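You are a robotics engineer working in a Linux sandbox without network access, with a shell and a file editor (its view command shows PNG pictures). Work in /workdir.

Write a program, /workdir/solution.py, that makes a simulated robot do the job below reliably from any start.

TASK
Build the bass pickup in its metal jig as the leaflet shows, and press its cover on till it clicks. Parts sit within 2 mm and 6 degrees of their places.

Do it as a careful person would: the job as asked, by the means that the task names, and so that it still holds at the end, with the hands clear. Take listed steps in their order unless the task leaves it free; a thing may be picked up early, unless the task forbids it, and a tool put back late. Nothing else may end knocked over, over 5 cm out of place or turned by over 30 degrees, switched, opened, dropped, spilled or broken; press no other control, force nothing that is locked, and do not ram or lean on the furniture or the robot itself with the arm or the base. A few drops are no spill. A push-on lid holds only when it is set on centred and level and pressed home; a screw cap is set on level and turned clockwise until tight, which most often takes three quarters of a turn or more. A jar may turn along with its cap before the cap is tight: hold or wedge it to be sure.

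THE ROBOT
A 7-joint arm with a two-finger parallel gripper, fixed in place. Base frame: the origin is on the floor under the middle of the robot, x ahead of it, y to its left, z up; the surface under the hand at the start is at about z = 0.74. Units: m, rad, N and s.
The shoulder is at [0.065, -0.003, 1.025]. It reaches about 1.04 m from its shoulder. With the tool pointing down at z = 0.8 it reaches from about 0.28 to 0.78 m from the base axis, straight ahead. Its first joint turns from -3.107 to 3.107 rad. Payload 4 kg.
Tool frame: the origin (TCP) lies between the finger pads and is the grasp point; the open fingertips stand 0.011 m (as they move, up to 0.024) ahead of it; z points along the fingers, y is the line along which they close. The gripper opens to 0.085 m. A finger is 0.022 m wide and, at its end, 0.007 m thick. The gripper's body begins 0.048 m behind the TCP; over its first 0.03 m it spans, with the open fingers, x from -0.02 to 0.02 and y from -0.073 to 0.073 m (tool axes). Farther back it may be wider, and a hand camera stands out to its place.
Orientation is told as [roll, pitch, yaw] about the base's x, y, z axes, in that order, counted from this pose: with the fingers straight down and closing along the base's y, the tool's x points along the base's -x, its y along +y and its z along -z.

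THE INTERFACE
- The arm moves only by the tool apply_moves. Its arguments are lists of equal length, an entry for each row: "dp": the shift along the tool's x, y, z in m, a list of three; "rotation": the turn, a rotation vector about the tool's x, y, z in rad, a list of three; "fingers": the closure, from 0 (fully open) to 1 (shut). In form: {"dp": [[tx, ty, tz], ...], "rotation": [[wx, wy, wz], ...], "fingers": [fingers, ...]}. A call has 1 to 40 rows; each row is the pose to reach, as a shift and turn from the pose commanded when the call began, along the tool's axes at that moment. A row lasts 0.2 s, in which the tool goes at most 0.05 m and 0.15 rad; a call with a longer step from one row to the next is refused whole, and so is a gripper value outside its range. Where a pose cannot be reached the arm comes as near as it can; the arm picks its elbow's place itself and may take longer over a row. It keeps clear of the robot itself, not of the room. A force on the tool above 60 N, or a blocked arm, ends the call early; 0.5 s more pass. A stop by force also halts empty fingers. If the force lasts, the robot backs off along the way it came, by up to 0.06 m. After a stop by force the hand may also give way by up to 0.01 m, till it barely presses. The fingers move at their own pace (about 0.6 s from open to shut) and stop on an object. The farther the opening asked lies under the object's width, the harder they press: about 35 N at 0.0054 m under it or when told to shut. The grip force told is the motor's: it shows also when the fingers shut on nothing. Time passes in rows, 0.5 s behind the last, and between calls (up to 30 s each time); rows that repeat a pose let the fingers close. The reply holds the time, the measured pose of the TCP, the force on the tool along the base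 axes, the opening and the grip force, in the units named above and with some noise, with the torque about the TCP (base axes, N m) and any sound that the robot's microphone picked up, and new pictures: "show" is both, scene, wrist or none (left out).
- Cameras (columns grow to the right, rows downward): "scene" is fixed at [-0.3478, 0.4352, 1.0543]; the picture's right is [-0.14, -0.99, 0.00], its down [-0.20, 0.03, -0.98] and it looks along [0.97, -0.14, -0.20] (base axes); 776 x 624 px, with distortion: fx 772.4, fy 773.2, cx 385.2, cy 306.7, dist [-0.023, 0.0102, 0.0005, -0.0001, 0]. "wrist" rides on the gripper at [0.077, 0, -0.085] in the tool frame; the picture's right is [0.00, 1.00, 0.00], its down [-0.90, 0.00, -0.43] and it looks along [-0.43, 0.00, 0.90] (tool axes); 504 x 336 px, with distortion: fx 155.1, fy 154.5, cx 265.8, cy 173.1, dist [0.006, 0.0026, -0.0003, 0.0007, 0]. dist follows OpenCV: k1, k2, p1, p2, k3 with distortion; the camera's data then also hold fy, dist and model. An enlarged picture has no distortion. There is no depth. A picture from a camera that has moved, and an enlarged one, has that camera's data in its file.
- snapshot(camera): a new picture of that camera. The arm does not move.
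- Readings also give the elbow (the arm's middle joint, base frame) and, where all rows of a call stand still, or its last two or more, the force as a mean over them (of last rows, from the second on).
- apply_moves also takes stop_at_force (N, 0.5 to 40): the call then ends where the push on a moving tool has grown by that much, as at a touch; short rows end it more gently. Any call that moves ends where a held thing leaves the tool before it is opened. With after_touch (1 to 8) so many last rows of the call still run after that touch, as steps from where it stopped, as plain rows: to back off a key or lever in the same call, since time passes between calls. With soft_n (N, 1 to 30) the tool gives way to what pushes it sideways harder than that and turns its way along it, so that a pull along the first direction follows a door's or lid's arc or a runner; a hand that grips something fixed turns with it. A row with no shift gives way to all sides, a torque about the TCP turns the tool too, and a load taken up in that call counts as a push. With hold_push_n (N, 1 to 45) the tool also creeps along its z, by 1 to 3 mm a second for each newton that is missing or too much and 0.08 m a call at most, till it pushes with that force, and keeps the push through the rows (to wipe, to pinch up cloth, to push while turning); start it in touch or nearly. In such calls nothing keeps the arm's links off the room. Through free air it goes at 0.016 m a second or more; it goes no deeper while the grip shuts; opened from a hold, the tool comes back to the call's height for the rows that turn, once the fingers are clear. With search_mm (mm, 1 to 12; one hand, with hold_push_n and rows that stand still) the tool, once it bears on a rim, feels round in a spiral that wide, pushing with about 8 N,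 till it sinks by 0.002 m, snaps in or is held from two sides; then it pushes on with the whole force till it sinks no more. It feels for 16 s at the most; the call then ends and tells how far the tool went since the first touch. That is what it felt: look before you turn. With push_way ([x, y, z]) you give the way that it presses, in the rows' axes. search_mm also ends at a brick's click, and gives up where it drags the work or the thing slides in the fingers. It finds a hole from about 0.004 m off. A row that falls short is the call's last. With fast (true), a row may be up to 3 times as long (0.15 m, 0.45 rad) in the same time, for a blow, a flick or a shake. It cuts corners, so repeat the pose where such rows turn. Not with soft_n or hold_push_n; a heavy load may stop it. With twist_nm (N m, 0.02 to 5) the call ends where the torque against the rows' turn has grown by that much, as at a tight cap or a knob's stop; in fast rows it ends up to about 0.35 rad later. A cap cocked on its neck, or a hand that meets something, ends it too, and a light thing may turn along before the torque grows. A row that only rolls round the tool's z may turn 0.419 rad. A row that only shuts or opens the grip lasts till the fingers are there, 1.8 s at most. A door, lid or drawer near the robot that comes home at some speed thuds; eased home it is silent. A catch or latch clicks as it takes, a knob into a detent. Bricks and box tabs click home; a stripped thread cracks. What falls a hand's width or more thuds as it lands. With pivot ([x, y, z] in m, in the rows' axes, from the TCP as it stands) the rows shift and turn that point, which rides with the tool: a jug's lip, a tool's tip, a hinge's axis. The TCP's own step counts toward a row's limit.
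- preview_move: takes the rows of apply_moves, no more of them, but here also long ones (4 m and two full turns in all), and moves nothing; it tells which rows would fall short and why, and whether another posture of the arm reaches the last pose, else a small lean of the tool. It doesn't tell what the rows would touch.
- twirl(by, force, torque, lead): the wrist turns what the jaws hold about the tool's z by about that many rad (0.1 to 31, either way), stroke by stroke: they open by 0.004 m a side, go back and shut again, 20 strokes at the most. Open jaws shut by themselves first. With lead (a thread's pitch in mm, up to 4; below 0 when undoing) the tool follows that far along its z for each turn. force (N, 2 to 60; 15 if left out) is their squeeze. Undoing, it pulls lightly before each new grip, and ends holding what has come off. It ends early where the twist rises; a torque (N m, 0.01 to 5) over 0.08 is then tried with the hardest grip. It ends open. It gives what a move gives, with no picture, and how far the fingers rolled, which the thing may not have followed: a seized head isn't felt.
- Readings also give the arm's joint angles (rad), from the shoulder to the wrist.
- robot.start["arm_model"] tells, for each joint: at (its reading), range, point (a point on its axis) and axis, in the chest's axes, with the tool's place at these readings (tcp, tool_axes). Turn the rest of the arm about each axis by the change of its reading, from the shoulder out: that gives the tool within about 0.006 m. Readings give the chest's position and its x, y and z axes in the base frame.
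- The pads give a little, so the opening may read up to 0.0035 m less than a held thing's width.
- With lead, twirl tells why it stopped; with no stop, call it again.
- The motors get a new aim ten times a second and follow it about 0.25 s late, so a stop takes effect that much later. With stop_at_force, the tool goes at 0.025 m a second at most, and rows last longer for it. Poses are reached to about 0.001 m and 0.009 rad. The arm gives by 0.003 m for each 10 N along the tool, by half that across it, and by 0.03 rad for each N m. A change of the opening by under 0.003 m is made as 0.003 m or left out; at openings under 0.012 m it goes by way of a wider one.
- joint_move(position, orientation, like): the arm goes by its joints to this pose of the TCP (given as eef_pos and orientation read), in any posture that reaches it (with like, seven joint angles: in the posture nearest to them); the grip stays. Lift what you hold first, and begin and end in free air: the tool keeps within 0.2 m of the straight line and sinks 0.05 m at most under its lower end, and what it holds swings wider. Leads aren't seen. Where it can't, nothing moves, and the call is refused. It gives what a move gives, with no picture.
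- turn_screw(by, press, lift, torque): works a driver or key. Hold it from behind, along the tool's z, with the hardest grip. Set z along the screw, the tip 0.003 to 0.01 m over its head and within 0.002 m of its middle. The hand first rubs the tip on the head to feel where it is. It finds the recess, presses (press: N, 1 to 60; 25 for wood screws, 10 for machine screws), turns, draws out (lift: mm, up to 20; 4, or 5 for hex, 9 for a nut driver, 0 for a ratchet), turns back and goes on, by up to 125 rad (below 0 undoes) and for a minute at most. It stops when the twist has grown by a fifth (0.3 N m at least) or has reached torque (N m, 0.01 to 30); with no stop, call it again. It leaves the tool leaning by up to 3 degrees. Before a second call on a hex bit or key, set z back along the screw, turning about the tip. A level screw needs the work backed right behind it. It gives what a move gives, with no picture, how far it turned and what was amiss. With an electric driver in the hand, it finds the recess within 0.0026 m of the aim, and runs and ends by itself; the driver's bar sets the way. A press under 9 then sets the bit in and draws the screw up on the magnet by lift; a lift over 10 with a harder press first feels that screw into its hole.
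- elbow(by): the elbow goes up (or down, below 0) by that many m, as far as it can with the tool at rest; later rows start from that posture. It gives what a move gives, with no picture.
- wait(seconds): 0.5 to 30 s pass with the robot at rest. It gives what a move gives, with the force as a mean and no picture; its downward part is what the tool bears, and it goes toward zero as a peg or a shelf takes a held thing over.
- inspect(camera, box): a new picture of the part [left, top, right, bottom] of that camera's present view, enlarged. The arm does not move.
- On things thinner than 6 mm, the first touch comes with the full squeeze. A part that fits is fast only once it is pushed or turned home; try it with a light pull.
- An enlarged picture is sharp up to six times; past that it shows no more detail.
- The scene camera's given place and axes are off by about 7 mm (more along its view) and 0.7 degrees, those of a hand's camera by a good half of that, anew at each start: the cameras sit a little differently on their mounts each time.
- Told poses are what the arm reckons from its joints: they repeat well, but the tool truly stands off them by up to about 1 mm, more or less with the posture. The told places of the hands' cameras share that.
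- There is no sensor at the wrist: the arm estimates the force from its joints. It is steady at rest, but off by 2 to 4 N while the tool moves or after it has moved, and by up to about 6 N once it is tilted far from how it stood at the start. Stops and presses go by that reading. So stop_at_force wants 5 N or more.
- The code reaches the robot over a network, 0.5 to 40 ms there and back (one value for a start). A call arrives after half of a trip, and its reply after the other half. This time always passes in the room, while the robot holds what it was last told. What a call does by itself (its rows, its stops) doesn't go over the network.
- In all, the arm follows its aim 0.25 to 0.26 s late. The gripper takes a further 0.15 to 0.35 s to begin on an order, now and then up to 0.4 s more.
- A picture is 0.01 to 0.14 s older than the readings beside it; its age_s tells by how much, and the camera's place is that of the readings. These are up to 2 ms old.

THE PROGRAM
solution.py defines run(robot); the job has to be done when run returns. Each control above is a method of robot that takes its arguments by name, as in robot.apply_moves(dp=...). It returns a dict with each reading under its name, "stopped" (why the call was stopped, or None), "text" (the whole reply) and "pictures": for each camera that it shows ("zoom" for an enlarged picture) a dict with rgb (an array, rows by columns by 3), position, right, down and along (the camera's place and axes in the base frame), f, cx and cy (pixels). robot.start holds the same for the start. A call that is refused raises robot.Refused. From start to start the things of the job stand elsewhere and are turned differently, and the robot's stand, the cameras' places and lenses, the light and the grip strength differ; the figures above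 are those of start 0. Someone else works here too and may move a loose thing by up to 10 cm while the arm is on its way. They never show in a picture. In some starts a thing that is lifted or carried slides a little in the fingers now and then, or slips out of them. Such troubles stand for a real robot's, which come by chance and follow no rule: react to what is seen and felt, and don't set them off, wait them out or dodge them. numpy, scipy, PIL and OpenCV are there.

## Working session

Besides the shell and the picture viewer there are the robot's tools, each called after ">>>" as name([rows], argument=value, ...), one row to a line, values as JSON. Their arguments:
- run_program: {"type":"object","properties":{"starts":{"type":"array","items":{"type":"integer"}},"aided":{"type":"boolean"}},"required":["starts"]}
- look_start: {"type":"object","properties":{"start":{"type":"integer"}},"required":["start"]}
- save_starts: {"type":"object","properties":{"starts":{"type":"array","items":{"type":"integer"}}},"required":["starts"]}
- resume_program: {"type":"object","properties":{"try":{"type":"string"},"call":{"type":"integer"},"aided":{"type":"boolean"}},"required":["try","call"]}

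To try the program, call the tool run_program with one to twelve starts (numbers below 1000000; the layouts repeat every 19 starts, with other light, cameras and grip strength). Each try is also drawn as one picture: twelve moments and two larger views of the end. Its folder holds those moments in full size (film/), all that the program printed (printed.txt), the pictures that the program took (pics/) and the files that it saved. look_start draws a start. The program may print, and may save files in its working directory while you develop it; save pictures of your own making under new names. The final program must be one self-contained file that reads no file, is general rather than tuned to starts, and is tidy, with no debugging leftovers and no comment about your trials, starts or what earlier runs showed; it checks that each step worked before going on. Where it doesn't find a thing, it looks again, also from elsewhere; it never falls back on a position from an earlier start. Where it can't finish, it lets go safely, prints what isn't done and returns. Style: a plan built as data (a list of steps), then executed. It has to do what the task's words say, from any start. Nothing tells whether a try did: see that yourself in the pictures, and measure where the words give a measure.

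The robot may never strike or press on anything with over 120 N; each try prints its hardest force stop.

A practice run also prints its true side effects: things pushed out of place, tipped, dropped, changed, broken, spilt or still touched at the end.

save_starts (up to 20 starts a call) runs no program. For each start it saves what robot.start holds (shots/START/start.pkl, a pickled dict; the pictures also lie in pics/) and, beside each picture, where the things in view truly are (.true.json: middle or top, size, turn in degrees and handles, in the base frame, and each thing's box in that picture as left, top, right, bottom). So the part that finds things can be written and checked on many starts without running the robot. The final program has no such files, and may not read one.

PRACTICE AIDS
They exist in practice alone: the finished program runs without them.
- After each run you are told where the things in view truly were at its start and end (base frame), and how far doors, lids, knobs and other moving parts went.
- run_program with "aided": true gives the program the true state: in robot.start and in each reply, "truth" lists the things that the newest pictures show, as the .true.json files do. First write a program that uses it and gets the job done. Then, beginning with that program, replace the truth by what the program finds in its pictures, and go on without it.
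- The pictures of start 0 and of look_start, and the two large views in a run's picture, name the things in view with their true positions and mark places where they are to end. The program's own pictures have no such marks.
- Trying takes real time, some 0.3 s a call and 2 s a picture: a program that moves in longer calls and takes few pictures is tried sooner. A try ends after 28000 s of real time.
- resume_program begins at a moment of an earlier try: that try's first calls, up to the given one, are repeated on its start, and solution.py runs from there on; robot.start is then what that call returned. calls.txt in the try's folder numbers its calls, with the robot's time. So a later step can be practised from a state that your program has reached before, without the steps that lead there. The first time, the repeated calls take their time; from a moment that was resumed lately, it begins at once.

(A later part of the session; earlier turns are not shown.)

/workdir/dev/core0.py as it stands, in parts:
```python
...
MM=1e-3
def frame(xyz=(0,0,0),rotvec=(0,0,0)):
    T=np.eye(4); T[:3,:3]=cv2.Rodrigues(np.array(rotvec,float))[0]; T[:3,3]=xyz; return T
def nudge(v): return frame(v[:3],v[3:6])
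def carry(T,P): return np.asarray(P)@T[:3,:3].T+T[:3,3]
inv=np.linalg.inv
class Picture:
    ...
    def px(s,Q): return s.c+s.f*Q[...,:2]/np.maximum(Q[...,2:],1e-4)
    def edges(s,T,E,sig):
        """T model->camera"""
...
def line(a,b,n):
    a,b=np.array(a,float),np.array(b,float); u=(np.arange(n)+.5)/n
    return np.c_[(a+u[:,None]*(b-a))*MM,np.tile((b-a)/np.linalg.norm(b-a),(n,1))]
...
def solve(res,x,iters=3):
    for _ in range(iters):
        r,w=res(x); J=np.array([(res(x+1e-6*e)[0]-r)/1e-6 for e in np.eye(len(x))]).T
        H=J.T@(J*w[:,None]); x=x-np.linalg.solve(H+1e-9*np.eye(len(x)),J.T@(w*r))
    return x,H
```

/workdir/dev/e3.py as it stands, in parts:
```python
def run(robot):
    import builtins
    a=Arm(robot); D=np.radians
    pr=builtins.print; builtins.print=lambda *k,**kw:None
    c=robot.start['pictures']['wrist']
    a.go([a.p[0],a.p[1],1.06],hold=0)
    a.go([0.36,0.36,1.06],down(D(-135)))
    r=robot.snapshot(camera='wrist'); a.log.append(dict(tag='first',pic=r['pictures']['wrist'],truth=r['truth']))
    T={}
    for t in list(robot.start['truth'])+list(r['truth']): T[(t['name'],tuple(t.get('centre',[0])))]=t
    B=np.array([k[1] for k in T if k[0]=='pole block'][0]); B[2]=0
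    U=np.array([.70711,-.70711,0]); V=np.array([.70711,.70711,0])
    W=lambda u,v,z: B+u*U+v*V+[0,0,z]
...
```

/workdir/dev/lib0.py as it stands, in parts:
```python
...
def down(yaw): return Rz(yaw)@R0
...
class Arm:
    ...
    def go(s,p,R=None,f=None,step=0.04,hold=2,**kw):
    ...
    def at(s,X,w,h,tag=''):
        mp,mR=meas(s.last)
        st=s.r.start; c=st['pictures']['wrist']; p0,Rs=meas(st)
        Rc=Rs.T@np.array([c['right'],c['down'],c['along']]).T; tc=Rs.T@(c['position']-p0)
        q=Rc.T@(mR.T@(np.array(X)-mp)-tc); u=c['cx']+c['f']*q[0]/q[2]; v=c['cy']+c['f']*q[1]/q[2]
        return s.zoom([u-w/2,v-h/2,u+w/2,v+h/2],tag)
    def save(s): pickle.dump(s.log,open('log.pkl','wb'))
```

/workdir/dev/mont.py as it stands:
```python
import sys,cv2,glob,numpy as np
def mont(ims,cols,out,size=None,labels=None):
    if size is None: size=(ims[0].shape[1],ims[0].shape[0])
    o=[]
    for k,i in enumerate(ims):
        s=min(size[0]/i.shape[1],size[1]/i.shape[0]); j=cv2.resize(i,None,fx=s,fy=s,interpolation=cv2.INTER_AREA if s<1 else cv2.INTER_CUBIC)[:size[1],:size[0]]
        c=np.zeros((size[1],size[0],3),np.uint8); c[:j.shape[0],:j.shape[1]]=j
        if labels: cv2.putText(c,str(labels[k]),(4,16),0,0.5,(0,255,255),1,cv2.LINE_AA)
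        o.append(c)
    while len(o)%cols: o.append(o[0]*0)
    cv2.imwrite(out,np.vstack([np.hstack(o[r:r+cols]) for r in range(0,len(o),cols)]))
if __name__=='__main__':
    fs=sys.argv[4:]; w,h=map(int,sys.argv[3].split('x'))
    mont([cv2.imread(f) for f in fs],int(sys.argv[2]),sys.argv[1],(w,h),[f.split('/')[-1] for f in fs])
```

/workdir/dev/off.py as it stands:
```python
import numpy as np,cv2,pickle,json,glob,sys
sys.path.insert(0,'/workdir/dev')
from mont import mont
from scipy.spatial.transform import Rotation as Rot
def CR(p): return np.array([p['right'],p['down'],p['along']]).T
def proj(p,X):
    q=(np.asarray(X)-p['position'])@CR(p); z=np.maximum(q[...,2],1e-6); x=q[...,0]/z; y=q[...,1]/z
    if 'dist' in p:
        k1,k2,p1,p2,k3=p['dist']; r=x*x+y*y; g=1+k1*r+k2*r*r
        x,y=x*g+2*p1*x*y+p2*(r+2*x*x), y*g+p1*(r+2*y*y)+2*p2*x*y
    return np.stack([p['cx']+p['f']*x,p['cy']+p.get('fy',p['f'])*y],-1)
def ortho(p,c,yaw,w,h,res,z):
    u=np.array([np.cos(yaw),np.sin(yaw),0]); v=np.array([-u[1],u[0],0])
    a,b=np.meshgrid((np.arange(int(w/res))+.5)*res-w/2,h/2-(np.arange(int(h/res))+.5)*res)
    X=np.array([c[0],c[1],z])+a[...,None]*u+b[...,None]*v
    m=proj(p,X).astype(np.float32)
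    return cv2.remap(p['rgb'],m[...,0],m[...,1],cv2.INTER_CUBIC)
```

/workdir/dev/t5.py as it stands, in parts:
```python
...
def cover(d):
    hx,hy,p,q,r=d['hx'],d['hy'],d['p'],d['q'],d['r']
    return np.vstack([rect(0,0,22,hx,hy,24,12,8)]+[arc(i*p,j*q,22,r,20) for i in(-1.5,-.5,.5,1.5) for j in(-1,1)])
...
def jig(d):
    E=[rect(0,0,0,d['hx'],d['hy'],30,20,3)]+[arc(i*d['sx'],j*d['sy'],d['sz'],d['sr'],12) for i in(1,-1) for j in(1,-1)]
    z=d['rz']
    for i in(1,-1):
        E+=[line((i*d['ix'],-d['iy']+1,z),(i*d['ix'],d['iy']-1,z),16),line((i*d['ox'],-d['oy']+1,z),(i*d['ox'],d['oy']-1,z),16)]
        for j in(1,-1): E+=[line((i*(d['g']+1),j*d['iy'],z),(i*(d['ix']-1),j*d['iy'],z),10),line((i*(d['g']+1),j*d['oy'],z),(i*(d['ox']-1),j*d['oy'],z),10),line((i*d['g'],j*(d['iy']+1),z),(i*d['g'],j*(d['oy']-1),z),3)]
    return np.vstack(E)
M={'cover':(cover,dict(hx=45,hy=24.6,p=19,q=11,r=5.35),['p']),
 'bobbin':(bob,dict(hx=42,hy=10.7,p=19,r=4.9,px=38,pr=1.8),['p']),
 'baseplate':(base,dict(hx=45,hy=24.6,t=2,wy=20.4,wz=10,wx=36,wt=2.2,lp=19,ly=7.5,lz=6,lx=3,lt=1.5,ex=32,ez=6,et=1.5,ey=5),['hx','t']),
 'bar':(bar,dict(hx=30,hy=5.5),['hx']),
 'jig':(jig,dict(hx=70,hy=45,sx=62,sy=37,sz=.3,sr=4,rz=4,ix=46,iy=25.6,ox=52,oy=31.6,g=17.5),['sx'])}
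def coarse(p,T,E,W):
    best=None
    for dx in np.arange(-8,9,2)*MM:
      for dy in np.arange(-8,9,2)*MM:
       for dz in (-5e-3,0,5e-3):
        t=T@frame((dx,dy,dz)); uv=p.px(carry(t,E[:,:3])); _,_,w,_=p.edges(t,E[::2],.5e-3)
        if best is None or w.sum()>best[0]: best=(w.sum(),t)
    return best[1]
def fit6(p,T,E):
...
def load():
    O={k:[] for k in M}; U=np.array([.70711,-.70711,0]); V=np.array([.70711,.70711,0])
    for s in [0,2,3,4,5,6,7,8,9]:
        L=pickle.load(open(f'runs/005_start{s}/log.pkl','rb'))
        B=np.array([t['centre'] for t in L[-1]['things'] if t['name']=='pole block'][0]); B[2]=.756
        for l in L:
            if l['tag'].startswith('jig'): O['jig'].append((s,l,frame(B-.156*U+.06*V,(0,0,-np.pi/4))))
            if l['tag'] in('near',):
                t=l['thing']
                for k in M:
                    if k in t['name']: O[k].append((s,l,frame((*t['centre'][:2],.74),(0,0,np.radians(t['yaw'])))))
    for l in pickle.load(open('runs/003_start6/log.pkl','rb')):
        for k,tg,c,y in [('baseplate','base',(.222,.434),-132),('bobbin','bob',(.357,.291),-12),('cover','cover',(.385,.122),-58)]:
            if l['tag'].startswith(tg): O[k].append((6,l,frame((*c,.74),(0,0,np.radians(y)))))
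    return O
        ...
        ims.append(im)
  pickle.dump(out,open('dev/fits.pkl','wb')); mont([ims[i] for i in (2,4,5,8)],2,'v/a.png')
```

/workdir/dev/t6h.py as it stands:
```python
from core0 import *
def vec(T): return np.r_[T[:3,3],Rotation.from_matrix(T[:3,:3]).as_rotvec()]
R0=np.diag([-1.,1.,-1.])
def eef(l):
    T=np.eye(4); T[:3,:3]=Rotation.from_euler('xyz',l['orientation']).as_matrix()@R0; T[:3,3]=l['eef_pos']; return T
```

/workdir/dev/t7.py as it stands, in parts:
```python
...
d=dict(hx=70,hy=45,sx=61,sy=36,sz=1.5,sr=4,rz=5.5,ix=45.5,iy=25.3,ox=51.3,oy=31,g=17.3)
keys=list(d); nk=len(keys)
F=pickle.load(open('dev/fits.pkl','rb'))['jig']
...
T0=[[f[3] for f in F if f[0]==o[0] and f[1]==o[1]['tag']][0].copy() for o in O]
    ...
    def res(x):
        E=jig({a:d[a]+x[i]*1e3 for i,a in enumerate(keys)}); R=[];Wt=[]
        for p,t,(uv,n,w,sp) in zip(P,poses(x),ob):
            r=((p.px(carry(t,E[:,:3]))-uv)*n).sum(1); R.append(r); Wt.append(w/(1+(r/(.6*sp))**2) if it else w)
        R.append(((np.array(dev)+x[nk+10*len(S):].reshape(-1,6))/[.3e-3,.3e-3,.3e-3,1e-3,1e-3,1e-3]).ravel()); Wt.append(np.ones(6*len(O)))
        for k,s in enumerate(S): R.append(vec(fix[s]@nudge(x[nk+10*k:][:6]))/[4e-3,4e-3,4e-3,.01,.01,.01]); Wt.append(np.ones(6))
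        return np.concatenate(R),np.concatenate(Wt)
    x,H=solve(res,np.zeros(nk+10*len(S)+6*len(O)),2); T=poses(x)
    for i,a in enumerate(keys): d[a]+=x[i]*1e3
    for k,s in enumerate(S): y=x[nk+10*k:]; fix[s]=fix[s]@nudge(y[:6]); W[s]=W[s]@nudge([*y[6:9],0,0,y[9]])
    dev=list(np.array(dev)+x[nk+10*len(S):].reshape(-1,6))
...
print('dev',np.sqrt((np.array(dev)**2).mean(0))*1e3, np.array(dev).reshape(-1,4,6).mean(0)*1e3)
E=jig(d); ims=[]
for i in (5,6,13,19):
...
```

View /workdir/v/a.png

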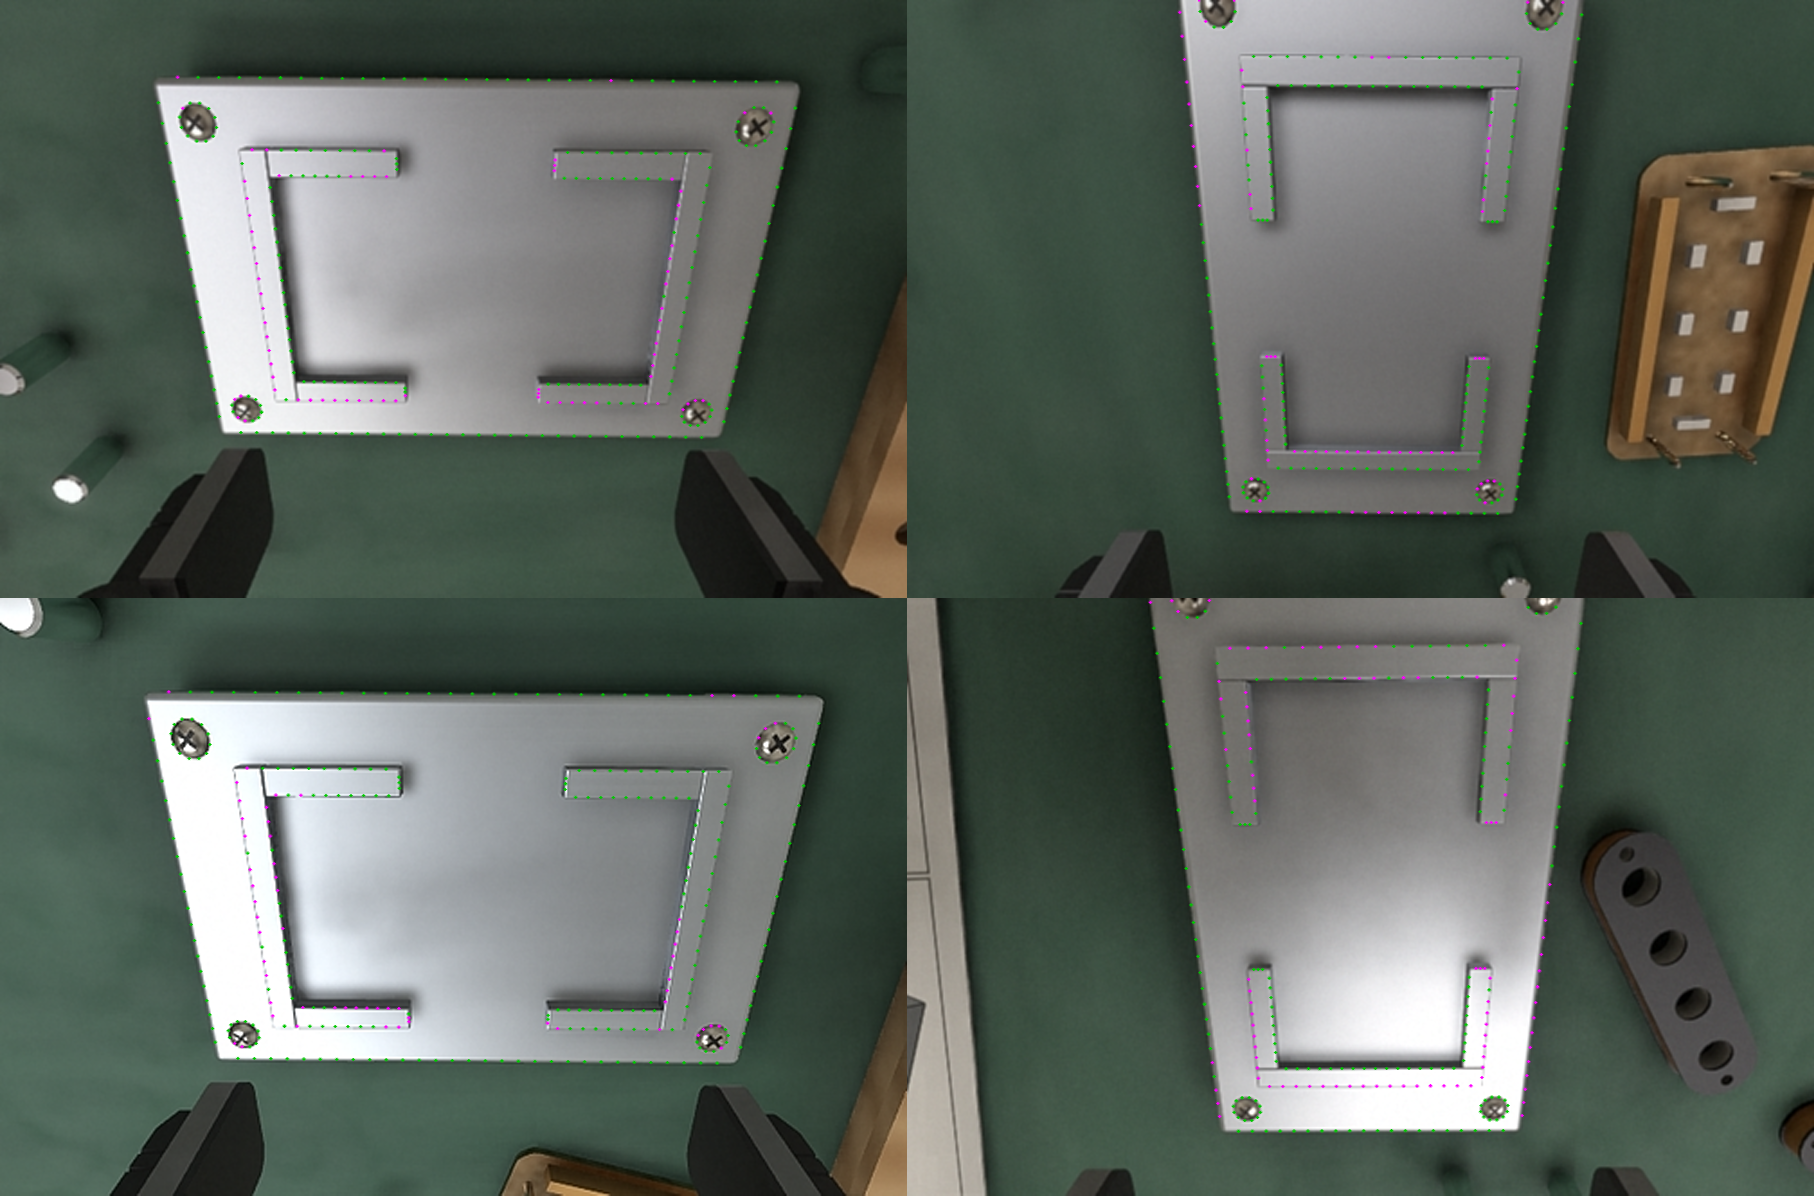

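```bash
cd /workdir; cat > dev/t8.py <<'EOF'
from t5 import *
from t6h import *
np.set_printoptions(precision=2,suppress=True,linewidth=200)
F=pickle.load(open('dev/fits.pkl','rb')); O=load()
D={'cover':dict(hx=44.85,hy=24.69,p=19,q=11.09,r=5.28),'bobbin':dict(hx=41.87,hy=10.69,p=19,r=4.91,px=37.97,pr=1.8)}
for k in ('cover',):
  for (s,l,W),f in zip(O[k],F[k]):
    p=Picture(l['pic']); T=f[3]; E=M[k][0](D[k]); c0=p.c.copy(); 
    for sig in (.4,.3,.2):
        uv,n,w,sp=p.edges(T,E,sig*MM); c1=p.c.copy()
        def res(x):
            p.c=c1+x[6:8]*p.f
            r=((p.px(carry(T@nudge(x),E[:,:3]))-uv)*n).sum(1); return r,w/(1+(r/(.6*sp))**2)
        r0,w0=res(np.zeros(8)); x,H=solve(res,np.zeros(8)); r,w=res(x); T=T@nudge(x)
        if sig==.4: rr=np.sqrt((r0**2*w0).sum()/w0.sum())
    print(s,l['tag'],'dc mrad',(p.c-c0)/p.f*1e3,'px',p.c-c0,'rms %.3f -> %.3f'%(rr,np.sqrt((r**2*w).sum()/w.sum())),'tilt',(p.told@f[3])[:2,2]*1e3,(p.told@T)[:2,2]*1e3)
for s in [0,2,3,5,6]:
    L=pickle.load(open(f'runs/005_start{s}/log.pkl','rb')); c=L[-1]['start']['pictures']['wrist']; print(s,c['f'],c['fy'],c['cx'],c['cy'],c['dist'])
    for l in L:
        if l['tag'] in('tile0a','jig1','fingers'): print('   ',np.array(l['box']).astype(int),l['pic']['f'],l['pic']['cx'],l['pic']['cy'])
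EOF
python3 dev/t8.py
```

```text
0 near dc mrad [-11.34 -12.65] px [-4.85 -5.41] rms 0.220 -> 0.172 tilt [1.29 2.81] [-3.44 10.71]
2 near dc mrad [-6.81  0.1 ] px [-2.91  0.04] rms 0.282 -> 0.226 tilt [-3.07 -4.87] [-5.41 -1.39]
3 near dc mrad [1.82 2.24] px [0.78 0.96] rms 0.209 -> 0.193 tilt [10.29 -0.96] [ 8.51 -1.69]
6 near dc mrad [0.2  0.82] px [0.09 0.35] rms 0.260 -> 0.176 tilt [ 4.41 -4.41] [ 4.66 -4.7 ]
8 near dc mrad [1.47 2.57] px [0.63 1.1 ] rms 0.211 -> 0.176 tilt [11.74 -6.89] [ 8.39 -6.17]
9 near dc mrad [-6.37 -3.78] px [-2.73 -1.62] rms 0.302 -> 0.266 tilt [ 6.46 -6.68] [ 7.52 -1.69]
6 cover0 dc mrad [-1.06 -0.77] px [-0.49 -0.35] rms 0.323 -> 0.265 tilt [-5.01 -1.63] [-5.52 -1.98]
6 cover1 dc mrad [-3.07  6.64] px [-1.4   3.04] rms 0.247 -> 0.181 tilt [-5.3  -2.96] [-10.64  -5.53]
6 cover2 dc mrad [0.16 0.54] px [0.07 0.25] rms 0.218 -> 0.179 tilt [-2.9   1.79] [-3.16  1.94]
0 155.1 154.5 265.8 173.1 [ 0.01  0.   -0.    0.    0.  ]
    [175  22 355 142] 431.5 254.5 418.1
    [150  78 380 231] 335.7 254.0 205.9
    [180 160 348 272] 458.6 257.4 38.7
2 155.1 154.5 265.8 173.1 [ 0.01  0.   -0.    0.    0.  ]
    [175  22 355 142] 431.5 254.5 418.1
    [149  78 379 231] 335.7 256.1 205.9
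    [180 160 348 272] 458.6 257.4 38.7
3 155.1 154.5 265.8 173.1 [ 0.01  0.   -0.    0.    0.  ]
    [176  21 356 141] 431.5 251.7 420.9
    [150  77 380 230] 335.7 254.0 208.0
    [180 160 348 272] 458.6 257.4 38.7
5 155.1 154.5 265.8 173.1 [ 0.01  0.   -0.    0.    0.  ]
    [174  21 354 141] 431.5 257.2 420.9
    [148  77 378 230] 335.7 258.3 208.0
    [180 160 348 272] 458.6 257.4 38.7
6 155.1 154.5 265.8 173.1 [ 0.01  0.   -0.    0.    0.  ]
    [175  20 355 140] 431.7 254.5 423.8
    [149  77 379 230] 335.7 256.1 208.0
    [180 160 348 272] 458.6 257.4 38.7
```

```bash
cd /workdir; python3 - <<'EOF'
s=open('dev/t7.py').read()
s=s.replace("keys=list(d); nk=len(keys)","d.update(cpx=0,cpy=0,cnx=0,cny=0,fs=0,asp=0) if int(sys.argv[2]) else None\nkeys=list(d); nk=len(keys)")
s=s.replace("T=T0\n","""T=T0
for p in P: p.c0=p.c.copy()-.5; p.f0=p.f; p.asp=0
def setk(d):
    for p in P:
        p.c=p.c0+np.array([d.get('cpx',0),d.get('cpy',0)])*.3+np.array([d.get('cnx',0),d.get('cny',0)])*1e-3*p.f0; p.f=p.f0*(1+d.get('fs',0)*1e-3); p.asp=d.get('asp',0)*1e-3
Picture.px=lambda s,Q: s.c+s.f*np.array([1,1+s.asp])*Q[...,:2]/Q[...,2:]
setk(d)
""")
s=s.replace("E=jig({a:d[a]+x[i]*1e3 for i,a in enumerate(keys)}); R=[];Wt=[]","dd={a:d[a]+x[i]*1e3 for i,a in enumerate(keys)}; E=jig(dd); setk(dd); R=[np.array([dd.get('cpx',0),dd.get('cpy',0)])];Wt=[np.ones(2)]")
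s=s.replace("    for i,a in enumerate(keys): d[a]+=x[i]*1e3\n","    r,w=res(x); print('cost %.1f'%(r*r*w).sum(),end=' ')\n    for i,a in enumerate(keys): d[a]+=x[i]*1e3\n")
s=s[:s.index("E=jig(d); ims=[]")]
open('dev/t7b.py','w').write(s)
EOF
(python3 dev/t7b.py 0 1 > /tmp/o1 &  python3 dev/t7b.py 0 0 > /tmp/o0; wait); cat /tmp/o0 /tmp/o1
```

```text
cost 2490.8 cost 1080.9 cost 834.9 cost 686.9 cost 541.9 cost 535.9 cost 535.0 {'hx': 69.71, 'hy': 44.81, 'sx': 60.89, 'sy': 35.94, 'sz': 1.98, 'sr': 3.99, 'rz': 6.22, 'ix': 45.55, 'iy': 25.44, 'ox': 51.03, 'oy': 30.79, 'g': 17.24}
0 [-0.04  0.9   0.41  3.5  -5.62  1.34] [503.08 475.96 762.12] -44.924683360250725
2 [-1.97  1.12  0.53 -3.98 -6.54 -0.62] [467.96 512.53 749.68] -45.46787732634679
3 [ -4.83   1.82   0.89   7.24 -12.74  -1.02] [505.41 404.58 753.54] -45.29066298895322
5 [-1.55 -0.6  -0.17 -3.99 -5.91 -4.48] [433.06 547.96 757.39] -45.404439149250344
6 [ 2.41  1.34  0.53 -4.93 -8.32  1.86] [433.58 335.11 761.21] -45.082383932765595
7 [ 3.57  2.64  1.2  -6.55 -9.84 -4.47] [469.55 298.17 757.03] -45.1291212840632
8 [  2.68  -3.48  -1.65  13.41 -12.35  -5.19] [433.76 406.66 755.74] -45.15897065720737
9 [ 0.8   4.8   2.32  2.44 -1.35 -0.55] [396.78 511.19 761.55] -45.113206809397774
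dev [0.07 0.09 0.08 0.27 0.26 0.33] [[ 0.02 -0.02 -0.02 -0.19  0.07 -0.43]
 [-0.07 -0.02  0.02  0.15 -0.4   0.12]
 [ 0.01  0.05 -0.    0.28  0.01 -0.12]
 [ 0.04 -0.01  0.   -0.23  0.24  0.41]]
cost 2394.8 cost 1020.3 cost 792.3 cost 654.7 cost 528.9 cost 526.2 cost 526.4 {'hx': 71.08, 'hy': 45.63, 'sx': 62.06, 'sy': 36.61, 'sz': 1.95, 'sr': 4.07, 'rz': 5.9, 'ix': 46.48, 'iy': 25.98, 'ox': 52.1, 'oy': 31.44, 'g': 17.61, 'cpx': 0.0, 'cpy': 0.01, 'cnx': 0.42, 'cny': -27.05, 'fs': -9.59, 'asp': 12.91}
0 [ 0.02 -2.35 -1.1   6.75 -5.7   1.68] [503.1  475.97 762.25] -44.94792337814455
2 [-2.05 -2.3  -1.11 -0.66 -6.04 -0.63] [467.99 512.57 749.91] -45.45983375468315
3 [ -4.96  -1.58  -0.71  10.41 -12.27  -1.13] [505.45 404.59 753.68] -45.26990706160555
5 [-1.64 -3.92 -1.73 -0.64 -5.34 -4.42] [433.1  547.96 757.59] -45.394698745949306
6 [ 2.53 -1.84 -0.96 -1.35 -8.44  2.09] [433.57 335.1  761.4 ] -45.099280372686486
7 [ 3.62 -0.55 -0.31 -2.81 -9.55 -4.24] [469.58 298.16 757.24] -45.138041827191834
8 [  2.74  -7.    -3.34  16.17 -12.32  -4.96] [433.78 406.69 755.92] -45.17693409361703
9 [ 0.8   1.64  0.8   5.59 -0.95 -0.47] [396.78 511.21 761.76] -45.118765455890546
dev [0.07 0.08 0.1  0.27 0.27 0.28] [[ 0.02 -0.03 -0.05 -0.05  0.   -0.32]
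 [-0.07  0.03  0.04  0.04 -0.41  0.22]
 [ 0.03  0.01  0.04  0.33  0.05 -0.19]
 [ 0.03 -0.02 -0.03 -0.28  0.28  0.27]]
```

```bash
cd /workdir; cat > dev/e4.py <<'EOF'
def run(robot):
    import builtins
    a=Arm(robot); D=np.radians
    pr=builtins.print; builtins.print=lambda *k,**kw:None
    c=np.array([0.53,0.457,0.751]); R=down(D(155-360+180))
    a.go([a.p[0],a.p[1],1.0]); p0=np.array([c[0],c[1],0.81])-R[:,0]*0.02; a.go([p0[0],p0[1],0.93],R); a.go(p0)
    seq=[[0,0,0],[0,0,0]]+[[x,0,0] for x in (.2,.4,.6,.8,1,.8,.6,.4,.2,0)]+[[0,y,0] for y in (.2,.4,.6,.8,1,.8,.6,.4,.2,0)]+[[0,0,z] for z in (-2,-4,-6,-8,-10,-14,-18,-10,0,10,0,10,0)]
    for d in seq:
        a.go(p0+np.array(d)*1e-3,hold=1); a.at(c,168,112,'s'); a.log[-1]['cmd']=d
    a.save(); builtins.print=pr
EOF
cat dev/lib0.py dev/e4.py > solution.py
cat > dev/t9.py <<'EOF'
from off import *
ims=[]
for s in [7]:
  L=pickle.load(open(f'runs/005_start{s}/log.pkl','rb')); B=np.array([t['centre'] for t in L[-1]['things'] if t['name']=='pole block'][0]); L={l['tag']:l for l in L}
  for z in (.74,.85,.92):
    for t in ('over0','over1'):
        o=ortho(L[t]['pic'],B[:2]+np.array([-.707,.707])*0.2,-np.pi/4,1.1,0.6,0.0014,z)[...,::-1].copy()
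        for k in range(-7,4):
            x=int((k*.1+.2+.55)/.0014); cv2.line(o,(x,0),(x,500),(255,255,0) if k in(0,-4) else (120,120,0),1)
        for k in range(-4,5):
            y=int((.3-k*.1)/.0014); cv2.line(o,(0,y),(800,y),(255,255,0) if k==0 else (120,120,0),1)
        ims.append(o)
mont(ims,2,'v/a.png')
EOF
python3 dev/t9.py
```

```text
(no output)
```

>>> run_program(starts=[4])

```text
start 4: the program ran to its end; ended at 38 s after 73 calls; force stops 0; side effects: none; picture: runs/006_start4/film.png
truly, at the start (base frame, m): brass baseplate middle [0.319, 0.562, 0.751], turned -42.0 degrees; grey ferrite bar middle [0.257, 0.369, 0.744], turned -28.0 degrees; wound bobbin middle [0.366, 0.269, 0.746], turned 127.0 degrees; wound bobbin middle [0.217, 0.424, 0.746], turned 32.0 degrees; steel pole piece middle [0.58, 0.181, 0.751], turned 14.0 degrees; steel pole piece middle [0.407, 0.284, 0.751], turned 22.0 degrees; steel pole piece middle [0.437, 0.156, 0.751], turned -66.0 degrees; steel pole piece middle [0.392, 0.519, 0.751], turned 80.0 degrees; steel pole piece middle [0.627, 0.382, 0.751], turned -121.0 degrees; steel pole piece middle [0.256, 0.312, 0.751], turned -130.0 degrees; steel pole piece middle [0.399, 0.152, 0.751], turned -118.0 degrees; steel pole piece middle [0.28, 0.259, 0.751], turned -108.0 degrees; cream bass pickup cover middle [0.53, 0.457, 0.751], turned 155.0 degrees; hand brush middle [0.05, 0.594, 0.889], turned -43.0 degrees; pole block middle [0.501, 0.253, 0.748], turned -45.0 degrees
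truly, at the end (base frame, m): brass baseplate middle [0.319, 0.562, 0.751], turned -42.0 degrees; grey ferrite bar middle [0.257, 0.369, 0.744], turned -28.0 degrees; wound bobbin middle [0.366, 0.269, 0.746], turned 127.0 degrees; wound bobbin middle [0.217, 0.424, 0.746], turned 32.0 degrees; steel pole piece middle [0.58, 0.181, 0.751], turned 14.0 degrees; steel pole piece middle [0.407, 0.284, 0.751], turned 22.0 degrees; steel pole piece middle [0.437, 0.156, 0.751], turned -66.0 degrees; steel pole piece middle [0.392, 0.519, 0.751], turned 80.0 degrees; steel pole piece middle [0.627, 0.382, 0.751], turned -121.0 degrees; steel pole piece middle [0.256, 0.312, 0.751], turned -130.0 degrees; steel pole piece middle [0.399, 0.152, 0.751], turned -118.0 degrees; steel pole piece middle [0.28, 0.259, 0.751], turned -108.0 degrees; cream bass pickup cover middle [0.53, 0.457, 0.751], turned 155.0 degrees; bass pickup leaflet middle [0.657, 0.566, 0.873], turned -42.0 degrees; pole block middle [0.501, 0.253, 0.748], turned -45.0 degrees
```

```bash
cd /workdir; cat > dev/t10.py <<'EOF'
from t5 import *
from t6h import *
np.set_printoptions(precision=2,suppress=True,linewidth=200,floatmode='fixed',sign=' ')
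L=pickle.load(open(sorted(glob.glob('runs/*start4/log.pkl'))[-1],'rb'))
E=cover(dict(hx=44.85,hy=24.69,p=19,q=11.09,r=5.28)); W=frame((.53,.457,.74),(0,0,np.radians(155)))
for i,l in enumerate(L):
    p=Picture(l['pic'])
    if i==0: T,q=fit6(p,coarse(p,inv(p.told)@W,E,W),E); W=p.told@T; c0=p.told; e0=eef(l['last']); M=inv(e0)@c0
    T,q=fit6(p,inv(p.told)@W,E)
    # motion of the point under the cover as told by camera, by eef, and as seen
    X=inv(c0)@W@[0,0,.022,1]
    seen=(W@[0,0,.022,1])[:3]-(p.told@T@[0,0,.022,1])[:3]
    seen2=(W@[0,0,.022,1])[:3]-(eef(l['last'])@M@T@[0,0,.022,1])[:3]
    mv=(p.told@X-c0@X)[:3]
    print(np.array(l['cmd'],float),'true-cmd',(mv+seen)*1e3-l['cmd'],'true-camtold',seen*1e3,'true-eef',seen2*1e3)
EOF
python3 dev/t10.py
```

```text
[ 0.00  0.00  0.00] true-cmd [-0.00 -0.00  0.00] true-camtold [-0.00 -0.00  0.00] true-eef [-0.00 -0.00  0.00]
[ 0.00  0.00  0.00] true-cmd [-0.05 -0.06 -0.12] true-camtold [-0.03 -0.03  0.08] true-eef [-0.05 -0.06 -0.02]
[ 0.20  0.00  0.00] true-cmd [-0.26 -0.04 -0.12] true-camtold [-0.05 -0.02  0.09] true-eef [-0.00 -0.07 -0.07]
[ 0.40  0.00  0.00] true-cmd [-0.45 -0.04 -0.09] true-camtold [-0.03 -0.02  0.11] true-eef [-0.05 -0.04  0.01]
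[ 0.60  0.00  0.00] true-cmd [-0.65 -0.05 -0.10] true-camtold [-0.03 -0.02  0.10] true-eef [-0.05 -0.05 -0.00]
[ 0.80  0.00  0.00] true-cmd [ 0.21 -0.12 -0.16] true-camtold [ 0.38 -0.19  0.06] true-eef [ 0.17  0.15 -0.02]
[ 1.00  0.00  0.00] true-cmd [-0.04 -0.09 -0.10] true-camtold [ 0.41 -0.25  0.11] true-eef [ 0.06  0.21 -0.00]
[ 0.80  0.00  0.00] true-cmd [ 0.18 -0.07 -0.11] true-camtold [ 0.44 -0.24  0.11] true-eef [ 0.08  0.23 -0.01]
[ 0.60  0.00  0.00] true-cmd [ 0.38 -0.08 -0.11] true-camtold [ 0.43 -0.26  0.10] true-eef [ 0.08  0.22 -0.01]
[ 0.40  0.00  0.00] true-cmd [-0.53  0.02 -0.06] true-camtold [ 0.23 -0.23  0.15] true-eef [-0.03  0.22 -0.06]
[ 0.20  0.00  0.00] true-cmd [-0.26 -0.03 -0.12] true-camtold [ 0.21 -0.27  0.20] true-eef [-0.06  0.17 -0.02]
[ 0.00  0.00  0.00] true-cmd [-0.06 -0.05 -0.13] true-camtold [ 0.22 -0.28  0.18] true-eef [ 0.00  0.12 -0.09]
[ 0.00  0.20  0.00] true-cmd [-0.04 -0.25 -0.12] true-camtold [ 0.23 -0.29  0.20] true-eef [-0.04  0.15 -0.02]
[ 0.00  0.40  0.00] true-cmd [-0.06 -0.43 -0.11] true-camtold [ 0.21 -0.26  0.20] true-eef [-0.06  0.17 -0.01]
[ 0.00  0.60  0.00] true-cmd [-0.05 -0.65 -0.12] true-camtold [ 0.22 -0.28  0.19] true-eef [-0.05  0.15 -0.02]
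[ 0.00  0.80  0.00] true-cmd [ 0.02  0.33  0.02] true-camtold [ 0.03  0.08  0.12] true-eef [ 0.12  0.13 -0.08]
[ 0.00  1.00  0.00] true-cmd [-0.01 -0.06 -0.21] true-camtold [ 0.03  0.01  0.09] true-eef [ 0.25  0.11 -0.16]
[ 0.00  0.80  0.00] true-cmd [ 0.01  0.16 -0.10] true-camtold [ 0.04  0.03  0.10] true-eef [ 0.11  0.06 -0.10]
[ 0.00  0.60  0.00] true-cmd [ 0.00  0.35 -0.13] true-camtold [ 0.03  0.02  0.06] true-eef [ 0.20  0.05 -0.13]
[ 0.00  0.40  0.00] true-cmd [-0.01 -0.43 -0.02] true-camtold [ 0.05 -0.21  0.20] true-eef [-0.11  0.17 -0.12]
[ 0.00  0.20  0.00] true-cmd [-0.06 -0.28 -0.14] true-camtold [ 0.02 -0.22  0.18] true-eef [-0.16  0.22 -0.14]
[ 0.00  0.00  0.00] true-cmd [-0.05 -0.06 -0.13] true-camtold [ 0.03 -0.21  0.19] true-eef [-0.15  0.24 -0.13]
[ 0.00  0.00 -2.00] true-cmd [ 0.14  0.07 -0.54] true-camtold [ 0.33 -0.05  0.18] true-eef [ 0.20  0.15 -0.20]
[ 0.00  0.00 -4.00] true-cmd [ 0.02  0.02 -0.56] true-camtold [ 0.19 -0.08  0.35] true-eef [ 0.08  0.20  0.09]
[ 0.00  0.00 -6.00] true-cmd [ 0.08 -0.01 -0.38] true-camtold [-0.03 -0.10  0.04] true-eef [ 0.03  0.17 -0.23]
[ 0.00  0.00 -8.00] true-cmd [-0.00 -0.06 -0.56] true-camtold [ 0.16 -0.06  0.25] true-eef [ 0.05  0.03 -0.32]
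[  0.00   0.00 -10.00] true-cmd [ 0.13  0.02 -0.29] true-camtold [ 0.19 -0.21  0.22] true-eef [ 0.08  0.01 -0.15]
[  0.00   0.00 -14.00] true-cmd [ 0.15  0.04 -0.35] true-camtold [ 0.11 -0.21  0.26] true-eef [-0.11  0.13  0.09]
[  0.00   0.00 -18.00] true-cmd [-0.37 -0.56 -0.20] true-camtold [-0.02 -0.23  0.02] true-eef [-0.06 -0.05  0.00]
[  0.00   0.00 -10.00] true-cmd [-0.28 -0.69 -0.15] true-camtold [ 0.27 -0.04 -0.04] true-eef [-0.04  0.29 -0.10]
[ 0.00  0.00  0.00] true-cmd [-0.64  0.04 -0.27] true-camtold [ 0.08 -0.02 -0.07] true-eef [-0.04  0.24 -0.27]
[  0.00   0.00  10.00] true-cmd [ 0.04 -0.64  0.21] true-camtold [ 0.37 -0.06  0.13] true-eef [ 0.22  0.12  0.06]
[ 0.00  0.00  0.00] true-cmd [-0.86 -0.31 -0.63] true-camtold [ 0.33 -0.13  0.09] true-eef [ 0.10  0.26 -0.18]
[  0.00   0.00  10.00] true-cmd [-0.48 -0.23 -0.47] true-camtold [ 0.27  0.11 -0.05] true-eef [ 0.29  0.13 -0.02]
[ 0.00  0.00  0.00] true-cmd [-0.53 -0.11 -0.09] true-camtold [ 0.05 -0.17  0.23] true-eef [ 0.13  0.16 -0.14]
```

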